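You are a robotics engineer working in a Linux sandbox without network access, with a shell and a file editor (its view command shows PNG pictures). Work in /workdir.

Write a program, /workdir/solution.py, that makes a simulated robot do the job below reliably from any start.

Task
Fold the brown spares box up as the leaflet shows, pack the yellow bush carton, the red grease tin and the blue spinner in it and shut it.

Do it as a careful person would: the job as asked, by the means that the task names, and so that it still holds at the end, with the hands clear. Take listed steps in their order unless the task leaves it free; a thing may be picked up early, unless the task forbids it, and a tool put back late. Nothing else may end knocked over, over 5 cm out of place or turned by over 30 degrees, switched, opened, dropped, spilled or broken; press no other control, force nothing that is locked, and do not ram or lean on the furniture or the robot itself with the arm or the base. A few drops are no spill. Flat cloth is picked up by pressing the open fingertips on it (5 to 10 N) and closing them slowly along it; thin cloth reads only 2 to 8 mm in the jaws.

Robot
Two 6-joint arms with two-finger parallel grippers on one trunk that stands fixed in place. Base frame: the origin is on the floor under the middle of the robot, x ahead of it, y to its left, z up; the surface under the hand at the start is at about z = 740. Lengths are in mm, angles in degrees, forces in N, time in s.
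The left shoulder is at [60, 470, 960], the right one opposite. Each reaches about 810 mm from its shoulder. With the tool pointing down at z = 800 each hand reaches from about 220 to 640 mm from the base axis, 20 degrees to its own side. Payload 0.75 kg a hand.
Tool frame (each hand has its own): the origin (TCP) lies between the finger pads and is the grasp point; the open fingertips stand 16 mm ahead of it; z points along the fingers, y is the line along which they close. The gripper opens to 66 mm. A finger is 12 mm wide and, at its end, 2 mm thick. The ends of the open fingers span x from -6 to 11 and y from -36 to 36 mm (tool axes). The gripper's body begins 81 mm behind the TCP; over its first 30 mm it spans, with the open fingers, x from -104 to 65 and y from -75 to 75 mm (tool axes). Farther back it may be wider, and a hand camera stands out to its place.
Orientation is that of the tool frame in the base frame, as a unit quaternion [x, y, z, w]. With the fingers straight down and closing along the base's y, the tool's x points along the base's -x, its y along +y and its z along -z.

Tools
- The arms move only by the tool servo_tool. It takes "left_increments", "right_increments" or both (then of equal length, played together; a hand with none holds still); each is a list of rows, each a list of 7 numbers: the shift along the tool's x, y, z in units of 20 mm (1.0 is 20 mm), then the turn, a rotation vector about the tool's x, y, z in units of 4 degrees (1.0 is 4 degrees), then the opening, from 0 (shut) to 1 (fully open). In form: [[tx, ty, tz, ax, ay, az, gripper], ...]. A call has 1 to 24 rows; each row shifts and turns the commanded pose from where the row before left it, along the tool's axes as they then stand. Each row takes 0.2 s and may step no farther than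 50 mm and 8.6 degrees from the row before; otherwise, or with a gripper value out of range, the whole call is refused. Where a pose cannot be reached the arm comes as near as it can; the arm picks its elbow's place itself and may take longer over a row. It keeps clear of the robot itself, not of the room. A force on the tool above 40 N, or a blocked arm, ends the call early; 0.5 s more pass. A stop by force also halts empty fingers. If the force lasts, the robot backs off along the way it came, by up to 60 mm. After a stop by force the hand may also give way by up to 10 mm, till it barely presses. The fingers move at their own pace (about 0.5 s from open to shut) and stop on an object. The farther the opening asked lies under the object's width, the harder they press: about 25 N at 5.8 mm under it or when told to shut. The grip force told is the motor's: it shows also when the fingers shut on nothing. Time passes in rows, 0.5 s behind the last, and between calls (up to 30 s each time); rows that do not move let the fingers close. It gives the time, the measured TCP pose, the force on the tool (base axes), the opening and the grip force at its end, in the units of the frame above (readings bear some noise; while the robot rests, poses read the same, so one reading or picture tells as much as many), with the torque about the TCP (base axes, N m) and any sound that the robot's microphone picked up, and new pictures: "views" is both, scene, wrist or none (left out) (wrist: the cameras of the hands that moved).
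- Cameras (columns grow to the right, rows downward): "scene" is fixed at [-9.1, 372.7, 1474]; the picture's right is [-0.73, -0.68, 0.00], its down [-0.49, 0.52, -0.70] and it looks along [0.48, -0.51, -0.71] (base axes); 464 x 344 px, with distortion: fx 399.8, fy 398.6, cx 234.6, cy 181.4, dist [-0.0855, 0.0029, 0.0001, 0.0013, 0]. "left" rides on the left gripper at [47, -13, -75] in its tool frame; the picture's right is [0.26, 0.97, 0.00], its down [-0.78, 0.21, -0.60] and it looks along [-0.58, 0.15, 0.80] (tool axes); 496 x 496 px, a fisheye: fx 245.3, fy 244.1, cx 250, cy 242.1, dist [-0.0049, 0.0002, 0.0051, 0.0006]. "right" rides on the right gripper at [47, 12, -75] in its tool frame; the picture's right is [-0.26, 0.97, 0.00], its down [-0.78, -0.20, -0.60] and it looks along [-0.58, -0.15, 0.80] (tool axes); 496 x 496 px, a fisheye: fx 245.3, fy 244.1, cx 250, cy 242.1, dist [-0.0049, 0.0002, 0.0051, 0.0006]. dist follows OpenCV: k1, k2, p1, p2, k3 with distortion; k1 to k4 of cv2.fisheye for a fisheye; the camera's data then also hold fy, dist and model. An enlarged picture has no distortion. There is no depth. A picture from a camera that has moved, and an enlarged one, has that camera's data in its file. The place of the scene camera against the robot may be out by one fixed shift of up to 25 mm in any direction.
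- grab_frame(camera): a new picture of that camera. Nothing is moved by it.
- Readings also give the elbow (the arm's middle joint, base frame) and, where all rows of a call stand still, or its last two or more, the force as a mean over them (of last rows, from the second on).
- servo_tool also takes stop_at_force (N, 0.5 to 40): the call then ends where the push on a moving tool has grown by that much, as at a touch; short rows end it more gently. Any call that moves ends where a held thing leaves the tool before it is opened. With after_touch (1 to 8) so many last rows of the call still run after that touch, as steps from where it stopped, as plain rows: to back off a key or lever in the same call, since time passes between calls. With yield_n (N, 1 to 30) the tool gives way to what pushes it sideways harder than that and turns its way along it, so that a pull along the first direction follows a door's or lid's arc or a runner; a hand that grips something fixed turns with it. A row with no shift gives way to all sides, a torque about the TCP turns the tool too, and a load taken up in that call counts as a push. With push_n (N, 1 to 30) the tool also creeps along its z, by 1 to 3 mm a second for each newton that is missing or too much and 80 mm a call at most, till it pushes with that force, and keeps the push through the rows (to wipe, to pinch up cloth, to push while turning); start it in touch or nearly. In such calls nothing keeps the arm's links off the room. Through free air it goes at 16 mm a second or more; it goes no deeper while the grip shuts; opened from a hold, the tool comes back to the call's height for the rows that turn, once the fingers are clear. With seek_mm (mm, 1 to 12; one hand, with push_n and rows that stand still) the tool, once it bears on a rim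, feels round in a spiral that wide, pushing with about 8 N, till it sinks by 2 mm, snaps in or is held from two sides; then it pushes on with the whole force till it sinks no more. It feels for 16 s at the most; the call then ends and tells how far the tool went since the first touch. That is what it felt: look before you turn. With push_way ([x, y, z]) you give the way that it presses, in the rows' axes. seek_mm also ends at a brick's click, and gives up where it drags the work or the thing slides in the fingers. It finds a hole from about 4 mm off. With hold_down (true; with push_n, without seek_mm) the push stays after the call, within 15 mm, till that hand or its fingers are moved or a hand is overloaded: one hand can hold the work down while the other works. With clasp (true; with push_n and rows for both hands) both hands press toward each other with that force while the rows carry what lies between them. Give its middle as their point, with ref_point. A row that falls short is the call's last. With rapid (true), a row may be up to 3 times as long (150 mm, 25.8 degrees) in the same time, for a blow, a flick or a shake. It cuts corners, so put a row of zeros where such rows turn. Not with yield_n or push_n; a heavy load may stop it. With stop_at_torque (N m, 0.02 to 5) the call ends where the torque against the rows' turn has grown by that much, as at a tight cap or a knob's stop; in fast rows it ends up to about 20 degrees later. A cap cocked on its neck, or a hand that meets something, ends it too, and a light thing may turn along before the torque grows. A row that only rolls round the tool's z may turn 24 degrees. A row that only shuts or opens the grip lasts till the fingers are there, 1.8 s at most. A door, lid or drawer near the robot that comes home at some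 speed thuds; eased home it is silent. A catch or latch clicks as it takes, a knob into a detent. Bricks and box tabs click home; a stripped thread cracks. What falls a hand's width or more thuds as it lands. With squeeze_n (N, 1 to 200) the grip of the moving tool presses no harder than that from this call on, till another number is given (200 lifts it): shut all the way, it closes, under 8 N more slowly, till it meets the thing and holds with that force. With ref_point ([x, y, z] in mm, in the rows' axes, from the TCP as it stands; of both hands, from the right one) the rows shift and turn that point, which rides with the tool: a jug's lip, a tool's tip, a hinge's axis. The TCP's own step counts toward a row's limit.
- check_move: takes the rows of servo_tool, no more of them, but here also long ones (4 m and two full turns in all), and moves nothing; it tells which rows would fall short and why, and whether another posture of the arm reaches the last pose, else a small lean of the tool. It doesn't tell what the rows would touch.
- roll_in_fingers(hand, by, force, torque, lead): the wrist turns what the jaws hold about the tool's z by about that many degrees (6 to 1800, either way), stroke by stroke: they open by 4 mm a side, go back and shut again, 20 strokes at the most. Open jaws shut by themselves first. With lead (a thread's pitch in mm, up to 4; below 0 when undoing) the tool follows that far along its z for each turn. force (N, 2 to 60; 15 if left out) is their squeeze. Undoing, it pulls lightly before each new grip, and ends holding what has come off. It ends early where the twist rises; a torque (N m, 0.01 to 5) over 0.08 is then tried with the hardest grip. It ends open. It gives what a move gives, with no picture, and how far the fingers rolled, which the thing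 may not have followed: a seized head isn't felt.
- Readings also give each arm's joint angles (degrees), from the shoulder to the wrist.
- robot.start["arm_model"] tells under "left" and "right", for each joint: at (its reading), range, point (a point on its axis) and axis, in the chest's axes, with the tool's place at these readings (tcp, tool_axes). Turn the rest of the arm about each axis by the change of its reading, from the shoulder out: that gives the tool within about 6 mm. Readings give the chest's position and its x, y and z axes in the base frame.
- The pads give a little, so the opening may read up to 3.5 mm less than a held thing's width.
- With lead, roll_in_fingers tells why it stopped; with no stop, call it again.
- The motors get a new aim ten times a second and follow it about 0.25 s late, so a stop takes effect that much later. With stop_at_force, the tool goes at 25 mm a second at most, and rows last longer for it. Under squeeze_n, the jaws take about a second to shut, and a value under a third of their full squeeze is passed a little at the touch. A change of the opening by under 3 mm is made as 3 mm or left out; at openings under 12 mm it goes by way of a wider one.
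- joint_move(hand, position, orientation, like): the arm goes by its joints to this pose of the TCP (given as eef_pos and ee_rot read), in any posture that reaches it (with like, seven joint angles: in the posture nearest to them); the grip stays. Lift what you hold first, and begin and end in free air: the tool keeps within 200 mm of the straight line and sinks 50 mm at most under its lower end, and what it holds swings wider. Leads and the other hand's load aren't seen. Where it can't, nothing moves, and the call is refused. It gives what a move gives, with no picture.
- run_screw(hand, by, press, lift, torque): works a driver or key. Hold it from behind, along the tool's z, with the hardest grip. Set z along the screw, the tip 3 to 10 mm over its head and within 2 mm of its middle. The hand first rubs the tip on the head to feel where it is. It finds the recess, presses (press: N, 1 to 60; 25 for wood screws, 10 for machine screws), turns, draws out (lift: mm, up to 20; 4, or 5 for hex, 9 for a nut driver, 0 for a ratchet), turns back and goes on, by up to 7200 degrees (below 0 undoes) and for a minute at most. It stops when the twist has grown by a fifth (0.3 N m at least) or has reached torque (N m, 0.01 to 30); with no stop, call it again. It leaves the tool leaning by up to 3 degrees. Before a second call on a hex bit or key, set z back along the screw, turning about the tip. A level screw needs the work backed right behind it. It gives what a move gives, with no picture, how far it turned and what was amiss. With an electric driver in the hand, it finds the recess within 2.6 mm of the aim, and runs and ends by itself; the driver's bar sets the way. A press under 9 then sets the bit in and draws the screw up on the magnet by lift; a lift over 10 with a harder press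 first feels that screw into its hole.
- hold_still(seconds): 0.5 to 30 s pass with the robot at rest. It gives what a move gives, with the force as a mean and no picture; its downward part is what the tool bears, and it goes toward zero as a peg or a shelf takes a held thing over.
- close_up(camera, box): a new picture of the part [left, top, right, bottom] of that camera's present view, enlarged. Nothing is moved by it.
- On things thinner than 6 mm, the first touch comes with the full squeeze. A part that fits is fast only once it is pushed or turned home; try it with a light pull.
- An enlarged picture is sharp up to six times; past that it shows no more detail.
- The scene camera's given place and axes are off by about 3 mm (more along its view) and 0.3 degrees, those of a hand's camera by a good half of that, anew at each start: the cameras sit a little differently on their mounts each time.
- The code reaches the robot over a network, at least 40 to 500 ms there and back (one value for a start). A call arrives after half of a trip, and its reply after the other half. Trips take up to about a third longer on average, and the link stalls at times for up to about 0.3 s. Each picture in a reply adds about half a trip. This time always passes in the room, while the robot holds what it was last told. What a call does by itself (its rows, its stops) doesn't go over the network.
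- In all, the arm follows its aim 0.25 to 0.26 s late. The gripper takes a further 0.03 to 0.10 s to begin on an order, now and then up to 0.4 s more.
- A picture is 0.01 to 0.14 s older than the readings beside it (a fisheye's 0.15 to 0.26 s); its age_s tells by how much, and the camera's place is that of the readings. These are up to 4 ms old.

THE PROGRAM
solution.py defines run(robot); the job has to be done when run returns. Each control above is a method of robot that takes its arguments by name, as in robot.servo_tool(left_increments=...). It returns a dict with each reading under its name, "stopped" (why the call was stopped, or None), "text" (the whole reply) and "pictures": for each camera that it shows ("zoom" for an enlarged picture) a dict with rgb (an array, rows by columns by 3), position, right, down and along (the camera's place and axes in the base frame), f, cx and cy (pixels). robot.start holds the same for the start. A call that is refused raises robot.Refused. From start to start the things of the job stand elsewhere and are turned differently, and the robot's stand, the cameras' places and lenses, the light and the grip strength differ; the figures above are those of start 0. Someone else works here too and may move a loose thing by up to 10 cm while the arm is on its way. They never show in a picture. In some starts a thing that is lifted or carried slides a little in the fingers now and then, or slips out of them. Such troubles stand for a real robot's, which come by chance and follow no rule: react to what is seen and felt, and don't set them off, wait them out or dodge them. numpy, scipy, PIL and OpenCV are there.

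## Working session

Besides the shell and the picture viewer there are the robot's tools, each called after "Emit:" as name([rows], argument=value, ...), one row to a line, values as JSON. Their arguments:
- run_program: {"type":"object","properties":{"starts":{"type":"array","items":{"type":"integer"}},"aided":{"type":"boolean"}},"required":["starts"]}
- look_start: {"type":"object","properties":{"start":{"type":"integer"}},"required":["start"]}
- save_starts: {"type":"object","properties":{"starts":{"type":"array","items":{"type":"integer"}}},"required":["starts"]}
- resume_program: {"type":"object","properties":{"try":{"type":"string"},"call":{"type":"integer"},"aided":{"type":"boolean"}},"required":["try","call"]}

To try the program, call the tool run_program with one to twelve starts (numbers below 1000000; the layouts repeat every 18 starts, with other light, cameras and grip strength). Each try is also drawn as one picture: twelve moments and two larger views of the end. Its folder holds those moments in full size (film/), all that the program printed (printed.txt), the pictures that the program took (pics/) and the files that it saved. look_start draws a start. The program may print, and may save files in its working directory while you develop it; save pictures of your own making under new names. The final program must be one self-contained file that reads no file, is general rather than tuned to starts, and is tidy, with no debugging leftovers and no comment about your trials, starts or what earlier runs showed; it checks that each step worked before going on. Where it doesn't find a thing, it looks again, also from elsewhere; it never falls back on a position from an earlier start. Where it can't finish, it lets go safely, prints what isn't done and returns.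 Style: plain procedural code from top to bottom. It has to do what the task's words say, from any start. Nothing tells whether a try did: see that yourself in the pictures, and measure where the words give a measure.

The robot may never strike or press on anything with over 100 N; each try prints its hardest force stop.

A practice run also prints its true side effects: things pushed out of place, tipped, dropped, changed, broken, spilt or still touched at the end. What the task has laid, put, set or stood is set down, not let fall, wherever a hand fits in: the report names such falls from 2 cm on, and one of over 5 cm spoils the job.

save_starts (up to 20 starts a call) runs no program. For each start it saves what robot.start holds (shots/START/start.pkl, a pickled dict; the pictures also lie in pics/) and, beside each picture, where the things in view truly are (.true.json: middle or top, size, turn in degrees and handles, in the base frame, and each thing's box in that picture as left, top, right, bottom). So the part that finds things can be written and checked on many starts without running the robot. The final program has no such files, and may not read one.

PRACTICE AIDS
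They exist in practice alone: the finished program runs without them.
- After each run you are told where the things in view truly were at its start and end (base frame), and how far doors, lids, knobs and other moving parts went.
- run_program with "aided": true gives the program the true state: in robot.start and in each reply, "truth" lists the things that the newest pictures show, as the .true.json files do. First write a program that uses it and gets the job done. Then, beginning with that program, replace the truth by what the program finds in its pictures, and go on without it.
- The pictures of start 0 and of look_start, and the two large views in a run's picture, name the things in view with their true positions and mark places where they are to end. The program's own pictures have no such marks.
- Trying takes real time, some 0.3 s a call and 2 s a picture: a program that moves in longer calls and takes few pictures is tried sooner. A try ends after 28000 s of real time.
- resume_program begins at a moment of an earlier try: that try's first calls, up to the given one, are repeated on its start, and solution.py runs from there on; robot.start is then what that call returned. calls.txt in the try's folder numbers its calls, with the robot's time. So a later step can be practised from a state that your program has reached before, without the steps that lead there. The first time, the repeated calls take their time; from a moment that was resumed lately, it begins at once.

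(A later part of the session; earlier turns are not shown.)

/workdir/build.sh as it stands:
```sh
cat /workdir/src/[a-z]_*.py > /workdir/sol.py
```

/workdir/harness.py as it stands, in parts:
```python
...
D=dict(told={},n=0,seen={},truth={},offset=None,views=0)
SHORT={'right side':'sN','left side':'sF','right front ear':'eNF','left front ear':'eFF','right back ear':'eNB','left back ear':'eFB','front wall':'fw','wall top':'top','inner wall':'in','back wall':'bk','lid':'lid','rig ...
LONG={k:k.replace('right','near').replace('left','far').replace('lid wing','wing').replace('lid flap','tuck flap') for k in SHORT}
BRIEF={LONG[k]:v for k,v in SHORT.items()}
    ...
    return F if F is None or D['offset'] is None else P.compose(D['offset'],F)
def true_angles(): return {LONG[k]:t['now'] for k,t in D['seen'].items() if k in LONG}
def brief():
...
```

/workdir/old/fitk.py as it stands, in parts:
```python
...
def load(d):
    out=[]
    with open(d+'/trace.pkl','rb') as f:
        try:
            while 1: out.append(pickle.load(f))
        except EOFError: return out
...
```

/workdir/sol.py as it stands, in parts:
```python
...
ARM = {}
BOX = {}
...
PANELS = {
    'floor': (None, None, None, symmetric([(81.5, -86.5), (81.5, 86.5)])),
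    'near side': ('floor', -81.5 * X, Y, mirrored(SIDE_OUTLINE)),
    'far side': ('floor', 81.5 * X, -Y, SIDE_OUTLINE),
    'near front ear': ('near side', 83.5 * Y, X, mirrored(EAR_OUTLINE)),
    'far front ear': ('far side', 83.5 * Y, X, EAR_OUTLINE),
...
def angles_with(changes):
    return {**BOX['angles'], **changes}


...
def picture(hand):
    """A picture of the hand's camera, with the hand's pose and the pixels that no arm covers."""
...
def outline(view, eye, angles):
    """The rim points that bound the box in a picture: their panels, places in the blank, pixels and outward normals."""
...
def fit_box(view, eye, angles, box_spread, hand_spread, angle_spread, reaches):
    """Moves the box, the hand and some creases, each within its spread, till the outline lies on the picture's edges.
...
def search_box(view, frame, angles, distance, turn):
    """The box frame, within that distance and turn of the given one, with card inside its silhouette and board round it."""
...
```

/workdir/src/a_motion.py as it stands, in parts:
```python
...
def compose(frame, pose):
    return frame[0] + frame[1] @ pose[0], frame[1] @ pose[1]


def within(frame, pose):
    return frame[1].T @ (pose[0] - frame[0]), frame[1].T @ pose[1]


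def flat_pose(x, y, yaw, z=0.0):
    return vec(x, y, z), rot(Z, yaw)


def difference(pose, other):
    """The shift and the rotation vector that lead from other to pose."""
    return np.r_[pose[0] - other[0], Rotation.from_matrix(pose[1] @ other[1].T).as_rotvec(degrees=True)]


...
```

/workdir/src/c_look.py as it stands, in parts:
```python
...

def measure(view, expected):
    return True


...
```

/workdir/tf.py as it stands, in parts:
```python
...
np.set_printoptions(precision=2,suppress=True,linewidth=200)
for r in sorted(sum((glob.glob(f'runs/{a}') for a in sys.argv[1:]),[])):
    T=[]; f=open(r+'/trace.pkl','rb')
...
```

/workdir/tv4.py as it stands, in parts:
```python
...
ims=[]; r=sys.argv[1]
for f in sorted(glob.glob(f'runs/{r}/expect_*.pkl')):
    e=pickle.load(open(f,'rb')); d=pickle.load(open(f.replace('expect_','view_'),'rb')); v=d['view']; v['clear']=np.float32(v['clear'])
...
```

View /workdir/v.png

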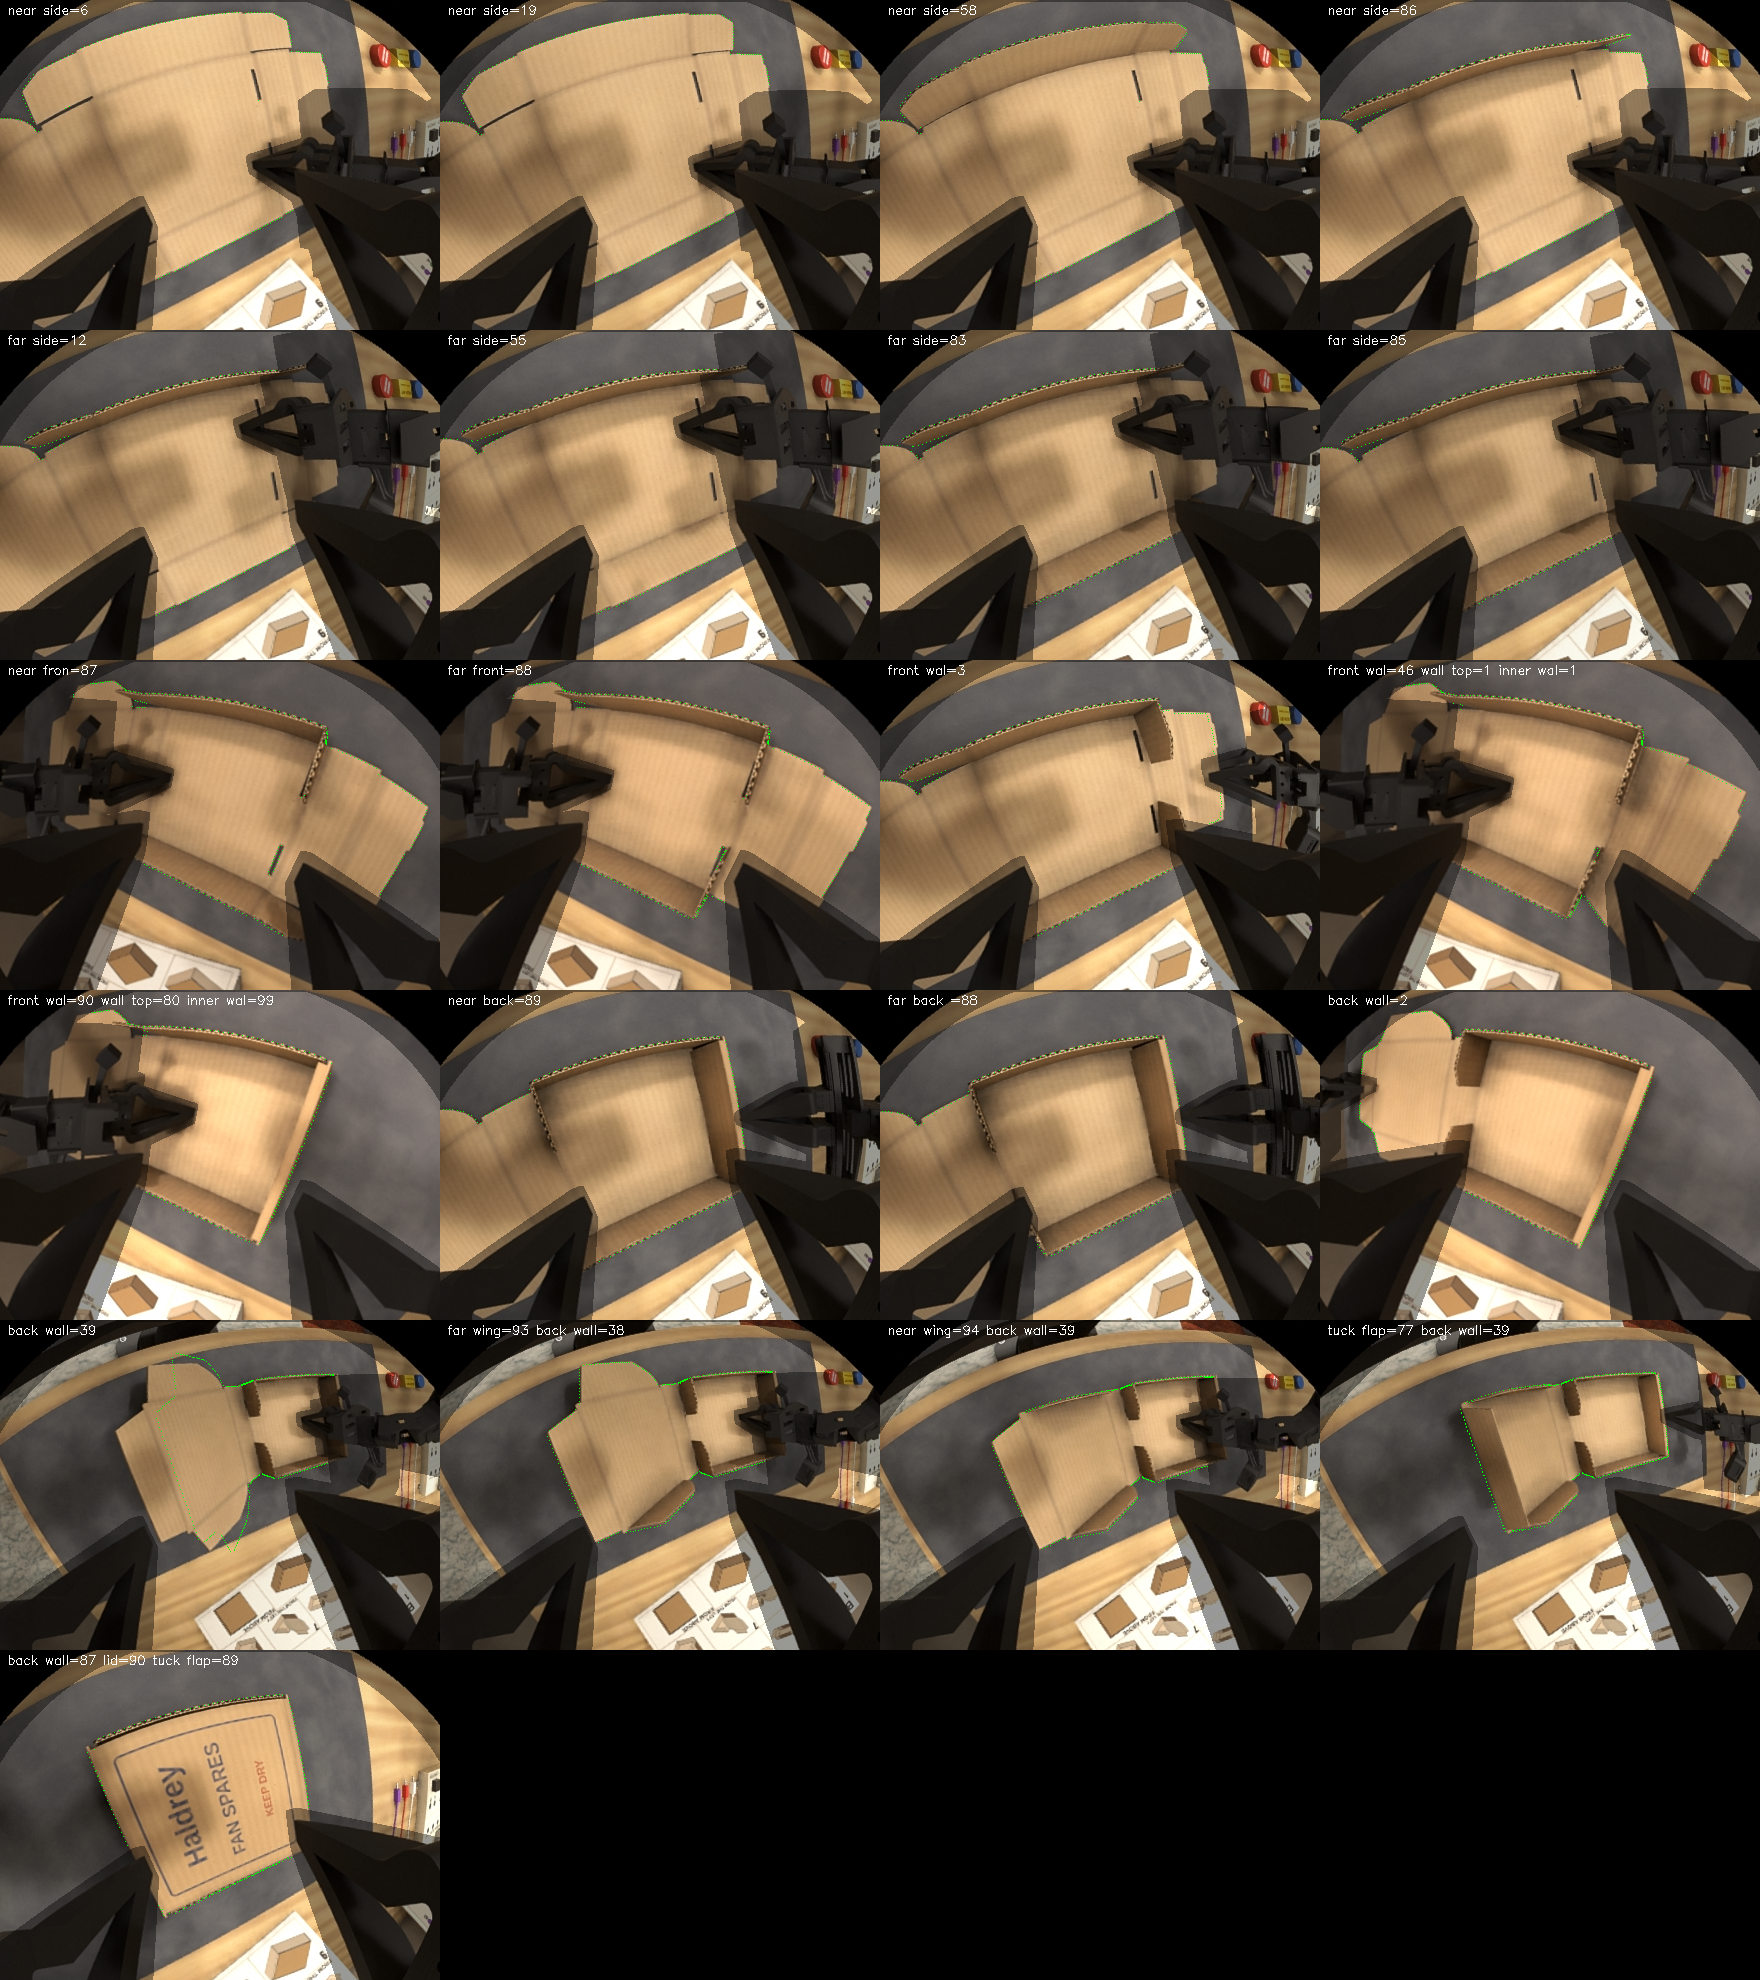

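```bash
cd /workdir; python3 - <<'E'
s=open('src/c_look.py').read()
s=s.replace('''def measure(view, expected):
    return True
''','''def best_fit(view, frame, expected, box_spread, reaches):
    """The box frame and the angles that fit a picture best, and the share of the outline that found its edge.

    The creases just moved are tried at their expected angles and at several shares of the way there.
    """
    before = BOX['angles']
    spread = {name: 5 if name in expected else 0.8 for name in before if name in expected or before[name] > 5}
    fits = []
    for share in (1, 1.3, 0.8, 0.6, 0.4, 0.2, 0) if expected else (1,):
        angles = angles_with({name: before[name] + share * (goal - before[name]) for name, goal in expected.items()})
        shift, _, angles, count, found = fit_box(view, within(frame, view['eye']), angles, box_spread, (0.4, 0.12), spread, reaches)
        fits.append((count - 1.2 * found + 6 * (share != 1), compose(frame, flat_pose(*shift)), angles, found / max(count, 60)))
    return min(fits, key=lambda fit: fit[0])[1:]


def measure(view, expected):
    """Brings the box's frame and angles up to date by a picture. Tells whether the box was made out in it."""
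    fit = best_fit(view, BOX['frame'], expected, (2, 0.7), (10, 7, 5, 3, 2, 2))
    if fit[2] < 0.75:
        frame = search_box(view, BOX['frame'], angles_with(expected), 170, 25)
        fit = max(fit, best_fit(view, frame, expected, (10, 3), (14, 10, 7, 5, 3, 2, 2)), key=lambda each: each[2])
    if fit[2] > 0.55:
        BOX['frame'], BOX['angles'] = fit[:2]
    return fit[2] > 0.55
''')
open('src/c_look.py','w').write(s)
s=open('harness.py').read()
s=s.replace("def true_angles(): return {LONG[k]:t['now'] for k,t in D['seen'].items() if k in LONG}","def true_angles(): return {LONG[k]:t['now'] for k,t in {**D['seen'],**D['truth']}.items() if k in LONG}")
open('harness.py','w').write(s)
E
cat > tv5.py <<'E'
"""tv5.py RUNGLOB...: measure() run along the saved looks of a run, against truth"""
import sys,glob,pickle,time; from sol import *; import sol
from PIL import Image
np.set_printoptions(precision=1,suppress=True,linewidth=220)
S=dict(zip(list(PANELS)[1:],'sN sF eNF eFF eNB eFB fw top in bk lid wN wF tk'.split())); ims=[]; Q=[]
old=sol.best_fit
def bf(*a): r=old(*a); Q.append(r[2]); return r
sol.best_fit=bf
for r in sorted(sum((glob.glob(f'runs/{a}') for a in sys.argv[1:]),[])):
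    E=[]; print(r); first=True; t=time.time()
    for f in sorted(glob.glob(f'{r}/expect_*.pkl')):
        e=pickle.load(open(f,'rb')); d=pickle.load(open(f.replace('expect_','view_'),'rb')); v=d['view']; v['clear']=np.float32(v['clear']); ARM[v['hand']]=d['arm']
        if first or 'square' in d['where'] or not any(d['angles'].values()) and not e: BOX.update(frame=d['frame'],angles=dict(d['angles'])); first=False
        Q.clear(); ok=measure(v,e); err=difference(BOX['frame'],d['own'])[[0,1,5]]; A=BOX['angles']; E.append(err)
        T={k.replace('right','near').replace('left','far').replace('lid wing','wing').replace('lid flap','tuck flap'):x['now'] for k,x in d['now'].items() if 'now' in x}
        bad={S[k]:f'{A[k]:.0f}({T[k]:.0f})' for k in S if k in T and abs(A[k]-T[k])>(3 if k in e else 4.5) and k not in('wall top','inner wall')}
        if not ok or bad or abs(err*[1,1,2.5]).max()>2 or Q[0]<.75:
            print('  ',v['id'],v['hand'][0],d['where'][:14],ok,np.array(Q)*100,err,*[f'{k}={x}' for k,x in bad.items()])
            im=v['rgb'].copy(); im[v['clear']==0]=im[v['clear']==0]*.6
            for p in outline(v,within(BOX['frame'],v['eye']),A)[2]: im[int(p[1]+.5),int(p[0]+.5)]=(0,255,0)
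            cv2.putText(im,f"{r[5:]} {v['id']}",(35,14),0,.42,(255,255,255),1); ims.append(im[:330,30:470])
    if E: print('   mean',np.mean(E,0),'std',np.std(E,0),len(E),round(time.time()-t))
ims=ims[:12]; ims+=[np.zeros((330,440,3),np.uint8)]*(-len(ims)%4)
if ims: Image.fromarray(np.vstack([np.hstack(ims[i:i+4]) for i in range(0,len(ims),4)])).save('v.png')
E
sh build.sh; export OMP_NUM_THREADS=1; python3 tv5.py 089_start14 089_start5
```

```text
runs/089_start14
   150 r square_blank>l True [38.5 99.1] [-0.4 -0.3  0.4]
   265 r fold_side>look True [99.4] [0.  0.8 0.1] sN=15(19)
   290 r fold_side>look True [69.1 68.6] [-0.7 -0.6  0.3] eNF=0(-10) eNB=0(-10)
   295 r fold_side>look True [72.9 72.3] [-0.7 -0.9  0.2] eNF=0(-10) eNB=0(-10)
   306 r fold_side>look True [73.7 17.2] [-0.6 -0.8  0.3] eNF=0(-10) eNB=0(-10)
   326 r fold_side>look True [73.  62.6] [-0.3 -0.6 -0.1] eNF=0(-10) eNB=0(-10)
   339 r fold_side>look True [76.9] [1.3 1.3 0.3] sF=62(55) eNF=0(-10) eNB=0(-10)
   353 r fold_side>look True [70.6 45.9] [1.1 0.7 0.1] sF=87(83) eNF=0(-10) eNB=0(-10)
   367 r fold_side>look True [71.6 47.7] [1.1 0.9 0.2] sF=89(85) eNF=0(-10) eFF=0(-7) eNB=0(-10) eFB=0(-7)
   372 l look True [72.4 72.6] [0.5 0.4 0.1] eNF=0(-10) eFF=0(-7) eNB=0(-10) eFB=0(-7)
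   383 l look True [79.2] [-0.2  0.3  0.1] eNF=0(-10) eFF=0(-7) eNB=0(-10) eFB=0(-7)
   398 l fold_ear>look True [77.8] [-0.6  0.1  0.1] eNF=70(87) eFF=0(-7) eNB=0(-10) eFB=0(-7)
   413 l fold_ear>look True [77.6] [-0.5  0.   0.2] eNF=70(87) eNB=0(-10) eFB=0(-7)
   418 l look True [79.8] [-0.7  0.   0.2] eNF=70(87) eNB=0(-10) eFB=0(-7)
   435 r raise_front>lo True [75.8] [-0.   0.7  0.3] eNF=70(87) eNB=0(-10) eFB=0(-7) fw=8(3)
   452 l look True [71.8 71.9] [-0.7 -0.8  0.2] eNF=70(89) eNB=0(-10) eFB=0(-7)
   482 l look True [58.2 61. ] [ -3.3 -10.7  -0.1] sN=84(89) eNF=70(90) eNB=0(-10) eFB=0(-7) fw=77(90)
   487 r look True [65.1 64.8] [ -3.8 -10.4  -0.2] sN=84(89) eNF=70(90) eNB=0(-10) eFB=0(-7) fw=77(90)
   495 r look True [60.7 62.9] [ -3.3 -12.2  -0.2] sN=84(89) eNF=70(91) eNB=0(-10) eFB=0(-7) fw=77(90)
   510 r fold_ear>look True [57.4 61.1] [ -1.5 -10.    0.4] sN=84(89) eNF=70(90) eFB=0(-7) fw=77(90)
   524 r fold_ear>look False [54.3 47.5] [-2.5 -9.8  0.4] sN=84(89) eNF=70(90) eFB=0(88) fw=77(90)
   529 r look True [56.8 51.3] [ -4.1 -10.6   0.1] sN=84(89) eNF=70(90) eFB=0(88) fw=77(90)
   546 l look True [56.2 54.3] [ -5.3 -10.6  -0.2] sN=84(89) eNF=71(90) fw=77(90)
   560 r look True [37.7 68.6] [-2.2  1.2  0.4] sN=84(89) eNF=71(90) eFB=0(88) fw=77(90)
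   584 r fold_wing>look True [67.8 70.4] [ 1.2  0.9 -0.5] sN=84(89) eNF=71(90) eFB=0(88) fw=77(90)
   605 r fold_wing>look True [66.8 68.5] [ 1.5  2.3 -0.4] eNF=71(90) eFB=0(88) fw=77(90)
   627 r fold_tuck>look True [83.6] [ 0.1 -2.5 -0.1] eNF=71(90) eFB=0(88) fw=78(90)
   633 l look False [54.9 53.4] [ 0.1 -2.5 -0.1] eNF=71(90) eFB=0(88) fw=78(90)
   663 l look False [51.7 52.4] [ 0.1 -2.5 -0.1] eNF=71(90) eFB=0(88) fw=78(90)
   669 l look False [54.8 52.6] [ 0.1 -2.5 -0.1] eNF=71(90) eFB=0(88) fw=78(90)
   696 l look False [52.  52.9] [ 0.1 -2.5 -0.1] eNF=71(90) eFB=0(88) fw=78(90)
   702 l look True [55.9 52.2] [ 1.7 -9.  -0. ] eNF=71(90) eFB=0(88) fw=79(90)
   731 l look False [52.6 52.4] [ 1.7 -9.  -0. ] eNF=71(90) eFB=0(88) fw=79(90)
   737 l look True [55.3 55.1] [ 1.8 -9.5 -0. ] eNF=71(90) eFB=0(88) fw=79(90)
   748 r look True [82.6] [-0.2 -6.4  0.1] eNF=70(90) eFB=0(88) fw=79(90)
   769 r look True [61.9 65.5] [ 7.  -9.2  0.2] eFB=0(90)
   mean [-0.3 -3.   0.1] std [2.  4.5 0.2] 42 24
runs/089_start5
   149 r square_blank>l True [14.9 92.2] [-0.3 -0.9  0. ]
   160 r square_blank>l True [12.9 93.5] [ 0.6 -0.2 -0. ]
   187 r square_blank>l True [60.1 77.9] [0.1 0.2 0.2]
   328 r fold_side>look True [60.6 55.9] [ 0.1 -0.2  0.1] eNF=0(-11) eNB=0(-11)
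   333 r fold_side>look False [53.7 44. ] [ 0.1 -0.2  0.1] eNF=0(-11) eNB=0(-11)
   342 r fold_side>look True [73.9 25.6] [ 0.1 -0.4  0. ] eNF=0(-11) eNB=0(-11)
   360 r fold_side>look True [73.4 67. ] [ 1.4  0.7 -0.1] eNF=0(-11) eNB=0(-11)
   372 r fold_side>look True [68.  57.4] [1.8 2.4 0.3] sF=60(54) eNF=0(-11) eNB=0(-11)
   386 r fold_side>look True [69.  44.8] [1.7 2.4 0.2] eNF=0(-11) eNB=0(-11)
   391 l look True [75.8] [0.4 0.5 0.1] eNF=0(-11) eNB=0(-11)
   401 l look True [76.5] [0.3 0.8 0.1] eNF=0(-11) eNB=0(-11)
   415 l fold_ear>look True [83.2] [-0.3  0.1 -0.1] eNB=0(-11)
   432 l fold_ear>look True [76.4] [0. 0. 0.] eNB=0(-11)
   437 l look True [78.5] [-0.3  0.1 -0. ] eNB=0(-11)
   454 r raise_front>lo False [45.6 26.1] [-0.9 -0.7 -0.1] eNB=0(-11)
   471 l look True [81.7] [ 0.1 -0.3 -0. ] eNB=0(-11)
   508 l look True [75.] [ 1.  -2.  -0.4] eNB=0(-11) fw=86(90)
   514 r look True [55.2 54.3] [ 1.9 -3.  -0.7] eNB=0(-11)
   522 r look False [50.3 50.7] [ 1.5 -2.2 -0.7] eFF=86(91) eNB=0(-11)
   537 r fold_ear>look True [27.1 62.7] [ 1.4 -2.5 -0.6] eNB=88(84)
   553 r fold_ear>look False [31.6 53.4] [-5.2 -6.7  2.8] sF=85(91) eFB=0(84)
   558 r look True [35.1 62.3] [ 1.3 -2.8 -0.8] sF=85(91) eFB=0(84)
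   574 l look True [81.6] [ 0.9 -2.3 -0.4]
   588 r look True [75.3] [ 0.  -0.8 -0.1] eFB=0(87)
   613 r fold_wing>look True [71.  76.3] [-1.2  3.4  0.1] eFB=0(87)
   637 r fold_wing>look True [81.9] [-1.6  3.9  0.2] eFB=0(87) bk=34(38)
   660 r fold_tuck>look True [80.2] [-1.9  0.5  0.1] eFB=0(87)
   666 l look True [69.8 70.3] [-1.7 -1.6  0.1] eFB=0(87)
   690 l look True [66.2 71. ] [-1.6 -2.   0.1] eFB=0(87)
   696 l look True [74.9 75.5] [-1.  -2.  -0.2] eFB=0(87)
   726 l look True [70.4 71.8] [-1.2 -2.4 -0.1] eFB=0(87)
   732 l look True [75.8] [-1.4 -2.8  0. ] eFB=0(87)
   760 l look True [74.2 75.2] [-1.2 -2.7 -0.1] eFB=0(87)
   766 l look True [72.4 71.6] [-1.  -3.2 -0. ] eFB=0(87)
   775 r look True [75.7] [-1.8 -1.7  0. ] eFB=0(87)
   796 r look True [82.4] [-1.3 -2.2 -0.1] eFB=0(89) lid=85(89) tk=86(90)
   mean [-0.2 -0.6  0. ] std [1.3 1.9 0.5] 44 20
```

```bash
cd /workdir; wc -l src/*.py; cat src/a_motion.py
```

```text
  420 src/a_motion.py
  267 src/b_vision.py
  162 src/c_look.py
  304 src/d_things.py
  384 src/e_fold.py
   63 src/f_run.py
 1600 total
"""Folds the brown spares box from its flat blank, packs the carton, the tin and the spinner, and shuts it.

Lengths are in mm, angles in degrees, forces in N. A pose is a pair (position, axes). The box frame has its
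origin in the middle of the box's floor, x toward the far side, y toward the front wall and z up. Hands are
steered by the point between their fingertips, and in the box frame unless another frame is given.
"""
import re

import cv2
import numpy as np
from scipy.optimize import least_squares
from scipy.spatial.transform import Rotation

X, Y, Z = np.eye(3)
ROOM = (np.zeros(3), np.eye(3))
HANDS = ('left', 'right')
TABLE_TOP = 740.0
BOARD_TOP = 748.0

LINK = {}
ARM = {}
BOX = {}


class Trouble(Exception):
    """A step did not go as it should."""


def need(condition, complaint):
    if not condition:
        raise Trouble(complaint)


# ---------------------------------------------------------------- geometry

def sin(angle):
    return np.sin(np.radians(angle))


def cos(angle):
    return np.cos(np.radians(angle))


def vec(*parts):
    return np.array(parts, float)


def length(vector):
    return np.linalg.norm(vector)


def unit(vector):
    return vector / length(vector)


def rotation(vector):
    return cv2.Rodrigues(np.radians(vector))[0]


def rot(axis, angle):
    return rotation(unit(axis) * angle)


def angle_about(axis, start, end):
    return np.degrees(np.arctan2(np.cross(start, end) @ axis, start @ end))


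def heading(axes):
    return np.degrees(np.arctan2(axes[1, 0], axes[0, 0]))


def down(lean=0, spin=0):
    """Tool axes with the fingers down, spun about the upright and then leaned about x."""
    return rot(X, lean) @ rot(Z, spin) @ np.diag([-1.0, 1.0, -1.0])


def compose(frame, pose):
    return frame[0] + frame[1] @ pose[0], frame[1] @ pose[1]


def within(frame, pose):
    return frame[1].T @ (pose[0] - frame[0]), frame[1].T @ pose[1]


def flat_pose(x, y, yaw, z=0.0):
    return vec(x, y, z), rot(Z, yaw)


def difference(pose, other):
    """The shift and the rotation vector that lead from other to pose."""
    return np.r_[pose[0] - other[0], Rotation.from_matrix(pose[1] @ other[1].T).as_rotvec(degrees=True)]


def shifted(pose, change):
    return pose[0] + change[:3], rotation(change[3:]) @ pose[1]


# ---------------------------------------------------------------- the arms

SHOULDER = {'left': vec(60, 470, 960), 'right': vec(60, -470, 960)}
UPPER_ARM, FOREARM, WRIST = 306.0, 300.0, 200.0
TIP = vec(3.5, 0, 16)
OPEN = 66.0
HAND_CORNERS = np.array([(x, y, -97) for x in (-33, 27) for y in (-75, 75)] + [(62, 0, -86), (-115, 0, -100)], float)
# the front and the top of the robot's own platform, with a margin
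PLATFORM = (192, 868)
STIFFNESS = vec(75, 280, 215, 78, 37, 10.4)
# What is learnt of each arm from its pictures, with the spread to expect: the zeros of the six joints,
# the place of the shoulder, and the shift and turn of the camera on its mount.
ERROR_SPREAD = np.repeat([2.0, 1.5, 1.5, 0.2], [6, 3, 3, 3])


def upper_joints(hand, wrist):
    """The elbow's place and axis and the forearm's direction for a place of the wrist."""
    reach = wrist - SHOULDER[hand]
    axis = unit(np.cross(Z, reach))
    span = min(length(reach), UPPER_ARM + FOREARM - 1)
    rise = np.degrees(np.arccos((UPPER_ARM ** 2 + span ** 2 - FOREARM ** 2) / (2 * UPPER_ARM * span)))
    elbow = SHOULDER[hand] + UPPER_ARM * rot(axis, -rise) @ unit(reach)
    return elbow, axis, unit(wrist - elbow)


def joint_axes(hand, pose):
    """A point on each joint's axis, and the axes, for a pose of the TCP."""
    fingers = pose[1][:, 2]
    wrist = pose[0] - WRIST * fingers
    elbow, axis, forearm = upper_joints(hand, wrist)
    return (np.array([SHOULDER[hand], SHOULDER[hand], elbow, wrist, wrist, wrist]),
            np.array([Z, axis, axis, forearm, unit(np.cross(forearm, fingers)), fingers]))


def tcp_of(pose):
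    return pose[0] - pose[1] @ TIP, pose[1]


def posture(hand, pose):
    """The wrist's distance from the shoulder and its three angles, for a pose of the tip."""
    points, (_, _, elbow_axis, forearm, pitch_axis, fingers) = joint_axes(hand, tcp_of(pose))
    return vec(length(points[3] - points[0]), angle_about(forearm, elbow_axis, pitch_axis),
               angle_about(pitch_axis, forearm, fingers), angle_about(fingers, pitch_axis, pose[1][:, 1]))


def strain(hand, pose):
    """How far a pose of the tip lies outside the arm's easy range; 0 inside it."""
    span, twist, pitch, roll = posture(hand, pose)
    corners = pose[0] + HAND_CORNERS @ pose[1].T
    return np.maximum([245 - span, span - 565, abs(twist) - 160, pitch - 118, 15 - pitch, abs(roll) - 165,
                       BOARD_TOP + 15 - corners[:, 2].min(), (PLATFORM - corners[:, ::2]).min(1).max()], 0).sum()


def jacobian(position, points, axes):
    return np.vstack([np.radians(np.cross(axes, position - points)).T, axes.T])


def in_joints(matrix, change):
    weights = vec(1, 1, 1, 4, 4, 4)
    matrix = matrix * weights[:, None]
    return np.linalg.solve(matrix.T @ matrix + 0.05 * np.eye(6), matrix.T @ (change * weights))


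def weight_on_joints(position, points, axes):
    """The torque of the arm's own weight about each joint, in rough units."""
    middles = np.array([points[0] + points[2], points[2] + points[3], points[3] + position]) / 2
    masses = vec(1, 1, 1.2)
    return vec(*[masses[first:] @ (np.cross(middles[first:] - point, Z) @ axis) / 1000
                 for first, point, axis in zip((0, 0, 1, 2, 2, 2), points, axes)])


def play_and_sag(position, points, axes):
    """How far each joint trails its command from friction, and how far it sags under the arm's weight."""
    _, shoulder, elbow = weight_on_joints(position, points, axes)[:3]
    return (vec(0.12, 0.16 + 0.67 * abs(shoulder), 0.2 + 0.52 * abs(elbow), 0.18, 0.22, 0.19),
            vec(0, 1.08 * shoulder - 0.13, 0.58 * elbow, 0, 0, 0))


def lead_for_load(pose, points, axes, load):
    """How far each joint's command must lead for the tip to exert this force and torque (N mm)."""
    tip = pose[0] + pose[1] @ TIP
    return np.degrees((np.cross(axes, tip - points) @ load[:3] + axes @ load[3:]) / 1000 / STIFFNESS)


def true_pose(read, points, axes, errors):
    position, frame = read
    for point, axis, angle in zip(points[::-1], axes[::-1], errors[5::-1]):
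        turn = rotation(axis * angle)
        position, frame = point + turn @ (position - point), turn @ frame
    return position + errors[6:9], frame


def as_true(hand, read):
    return true_pose(read, *joint_axes(hand, read), ARM[hand]['errors'])


def as_read(hand, pose):
    read = pose
    for _ in range(3):
        found = as_true(hand, read)
        read = read[0] + pose[0] - found[0], pose[1] @ found[1].T @ read[1]
    return read


# ---------------------------------------------------------------- moving

def call(control, **arguments):
    reply = getattr(LINK['robot'], control)(**arguments)
    if 'left_eef_pos' in reply:
        LINK['reply'] = reply
    LINK['clicks'] += reply['text'].count('click')
    return reply


def reading(hand):
    reply = LINK['reply']
    return vec(*reply[hand + '_eef_pos']), Rotation.from_quat(reply[hand + '_ee_rot']).as_matrix()


def gap(hand):
    return LINK['reply'][hand + '_finger_gap']


def tip(hand, frame=None):
    return within(frame or BOX['frame'], compose(as_true(hand, reading(hand)), (TIP, np.eye(3))))


def wait(seconds):
    call('hold_still', seconds=seconds)


def play(commands, **options):
    """Sends commands (position, axes, opening), one a row. Gives why and where it was stopped, or None."""
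    for first in range(0, len(next(iter(commands.values()))), 24):
        rows = {hand + '_increments': [] for hand in commands}
        for hand, path in commands.items():
            arm = ARM[hand]
            for position, axes, arm['opening'] in path[first:first + 24]:
                change = difference((position, axes), arm['command'])
                change /= max(1, length(change[:3]) / 49, length(change[3:]) / 8.5)
                local = change.reshape(2, 3) @ arm['command'][1] / [[20], [4]]
                rows[hand + '_increments'].append([*local.ravel().tolist(), float(np.clip(arm['opening'] / OPEN, 0, 1))])
                arm['command'] = shifted(arm['command'], change)
        reply = call('servo_tool', **rows, **options)
        if reply['stopped']:
            for hand in HANDS:
                pose = reading(hand)
                joints = joint_axes(hand, pose)
                ARM[hand].update(command=shifted(pose, 0.9 * jacobian(pose[0], *joints) @ play_and_sag(pose[0], *joints)[1]),
                                 anchored=False)
            row = re.search(r'stopped in row (\d+)', reply['text'])
            return reply['text'], first + (int(row[1]) - 1 if row else 0)
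        need('out of reach' not in reply['text'], 'a pose was out of reach')
    return None


def anchor(hand):
    """Rows only add to the command, which is not known exactly at first or after a stop; this sets it outright."""
    if not ARM[hand]['anchored']:
        position, axes = ARM[hand]['command']
        call('joint_move', hand=hand, position=position.tolist(), orientation=Rotation.from_matrix(axes).as_quat().tolist(),
             like=list(LINK['reply'][hand + '_joint angles']))
        ARM[hand]['anchored'] = True


def commands_for(hand, path):
    """The commands that make the soft, sticking joints carry the tip along a path of (position, axes, opening, load)."""
    arm = ARM[hand]
    last = reading(hand)
    joints = joint_axes(hand, last)
    slack, sag = play_and_sag(last[0], *joints)
    lead = in_joints(jacobian(last[0], *joints), difference(arm['command'], last))
    lead = np.clip(lead - lead_for_load(last, *joints, arm['load']) - sag, -slack - 0.7, slack + 0.7)
    commands = []
    for position, axes, opening, load in path:
        pose = as_read(hand, tcp_of((position, axes)))
        joints = joint_axes(hand, pose)
        matrix = jacobian(pose[0], *joints)
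        motion = in_joints(matrix, difference(pose, last))
        slack, sag = play_and_sag(pose[0], *joints)
        slack *= np.interp(-load[2], [6, 12], [1, 0])
        lead = np.where(motion > 0, np.maximum(lead, np.minimum(lead + 8 * motion, slack)),
                        np.minimum(lead, np.maximum(lead + 8 * motion, -slack)))
        lead += (np.clip(lead, -slack, slack) - lead) * (np.minimum(abs(motion), 1) if load[2] > -6 else 1)
        commands.append((*shifted(pose, matrix @ (lead + sag + lead_for_load(pose, *joints, load))), opening))
        last = pose
    arm['load'] = path[-1][3]
    return commands


def filled_in(waypoint, last, frame):
    """A waypoint in the base frame, with what it leaves out taken from the last one."""
    position, axes, opening, load = (*waypoint, None, None, None, None)[:4]
    return (last[0] if position is None else frame[0] + frame[1] @ position,
            last[1] if axes is None else frame[1] @ axes,
            last[2] if opening is None else opening,
            last[3] if load is None else (np.r_[load, 0, 0, 0][:6].reshape(2, 3) @ frame[1].T).ravel())


def present(hand):
    return (*tip(hand, ROOM), ARM[hand]['opening'], ARM[hand]['load'])


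def move(waypoints, frame=None, step=30, turn=6.5, rest=1, **options):
    """Leads each hand's tip through its waypoints (position, axes, opening, load to exert)."""
    last = {hand: present(hand) for hand in waypoints}
    paths = {hand: [] for hand in waypoints}
    for stage in zip(*waypoints.values()):
        goals = {hand: filled_in(point, last[hand], frame or BOX['frame']) for hand, point in zip(waypoints, stage)}
        changes = {hand: difference(goals[hand], last[hand]) for hand in goals}
        count = int(np.ceil(max(max(length(c[:3]) / step, length(c[3:]) / turn, 1) for c in changes.values())))
        for hand, (_, _, opening, load) in last.items():
            paths[hand] += [(*shifted(last[hand], changes[hand] * share), opening + (goals[hand][2] - opening) * share,
                             load + (goals[hand][3] - load) * share) for share in np.arange(1, count + 1) / count]
        last = goals
    for _ in range(6):
        commands = {hand: commands_for(hand, path) for hand, path in paths.items()}
        stop = play({hand: rows + rows[-1:] * rest for hand, rows in commands.items()}, **options)
        if stop is None:
            return
        need('left the tool' in stop[0], 'a hand met something in its way')
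        need(not any(ARM[hand]['carries'] for hand in paths), 'a thing slipped out of the fingers')
        paths = {hand: path[min(stop[1], len(path) - 1):] for hand, path in paths.items()}
        for hand in HANDS:
            if hand not in paths and ARM[hand]['load'].any():
                paths[hand] = [present(hand)] * len(next(iter(paths.values())))
    raise Trouble('a move was stopped again and again')


def along(hand, waypoints, **options):
    move({hand: waypoints}, **options)


def to(hand, position=None, axes=None, opening=None, load=None, **options):
    move({hand: [(position, axes, opening, load)]}, **options)


def settle(hand, position, axes, tolerance=0.8, repeats=3, frame=None, step=30):
    """Goes to a pose, and again while the tip rests off it."""
    for _ in range(repeats + 1):
        to(hand, position, axes, frame=frame, step=step)
        error = difference(tip(hand, frame), (position, axes))
        if length(error[:3]) < tolerance and length(error[3:]) < tolerance / 2:
            return


def travel(hand, position, axes, opening=None, frame=None):
    """Takes the tip straight through free air while the three wrist joints turn evenly."""
    anchor(hand)
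    start, goal = tip(hand, ROOM), compose(frame or BOX['frame'], (position, axes))
    first, last = posture(hand, start)[1:], posture(hand, goal)[1:]
    count = int(max(length(goal[0] - start[0]) / 38, length(difference(goal, start)[3:]) / 6.5, abs(last - first).max() / 7)) + 1
    path, axes = [], start[1]
    for share in np.arange(1, count) / count:
        position = start[0] + (goal[0] - start[0]) * share
        twist, pitch, roll = first + (last - first) * share
        for _ in range(6):
            _, elbow_axis, forearm = upper_joints(hand, position - axes @ (TIP + WRIST * Z))
            pitch_axis = rot(forearm, twist) @ elbow_axis
            fingers = rot(pitch_axis, pitch) @ forearm
            closing = rot(fingers, roll) @ pitch_axis
            wanted = np.column_stack([np.cross(closing, fingers), closing, fingers])
            axes = rotation(0.6 * difference((position, wanted), (position, axes))[3:]) @ axes
        path.append((position, axes, opening))
    along(hand, path + [(*goal, opening)], frame=ROOM, step=45, turn=8)


def grip(hand, opening, squeeze=200, rows=4):
    """Moves only the fingers."""
    if play({hand: [(*ARM[hand]['command'], opening)] * rows}, squeeze_n=squeeze):
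        move({each: [()] for each in HANDS if each == hand or ARM[each]['load'].any()})


def force_at(offset, force):
    return np.r_[force, np.cross(offset, force)]


def press(hand, spot, axes, force=26):
    """Sets the shut fingers on a spot from above and keeps it pressed down."""
    spot = spot + 5 * abs(axes[2, 0]) * Z
    travel(hand, vec(*spot[:2], max(spot[2] + 40, 85)), axes, 0)
    to(hand, spot + 25 * Z, axes)
    settle(hand, spot + 6 * Z, axes, 1.5, step=10)
    to(hand, spot, axes, load=-5 * Z, step=3)
    to(hand, load=-force * Z, rest=2)
    need(abs(tip(hand)[0][2] - spot[2]) < 6, 'the fingers did not come down on the box')


def lift_off(hand):
    """Takes the fingers off what they press on."""
    if ARM[hand]['load'].any():
        to(hand, load=0 * Z)
        position, axes = tip(hand)
        to(hand, position - 25 * axes[:, 2] + 55 * Z)


def hand_axes(turn, lean):
    """Tool axes that close level, across the heading turn, and lean about the line of closing."""
    return rot(Z, turn) @ rot(Y, lean) @ down()


def shove(start, push):
    """Slides the right hand's shut fingers over the board. Tells whether they got all the way."""
    def trouble(axes):
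        return sum(strain('right', compose(BOX['frame'], (position, axes))) for position in (start, start + push))

    leans = [vec(x, y, 0) for x in range(-42, 43, 6) for y in range(-42, 43, 6) if np.hypot(x, y) < 45]
    upright = hand_axes(angle_about(Z, X, push) + 180, 0)
    axes = rotation(min(leans, key=lambda lean: length(lean) + 3 * trouble(rotation(lean) @ upright))) @ upright
    if trouble(axes) > 25:
        return False
    press('right', start, axes, 7)
    start = vec(*start[:2], tip('right')[0][2])
    for way in np.linspace(0, length(push), int(length(push) / 11) + 2)[1:]:
        to('right', start + unit(push) * way, axes, load=-4 * Z, step=5)
        lag = way - (tip('right')[0] - start) @ unit(push)
        if lag > 10:
            break
    position = tip('right')[0] - 6 * unit(push)
    along('right', [(position + 4 * Z, axes, 0, 0 * Z), (position + 70 * Z,)])
    return lag <= 10
```

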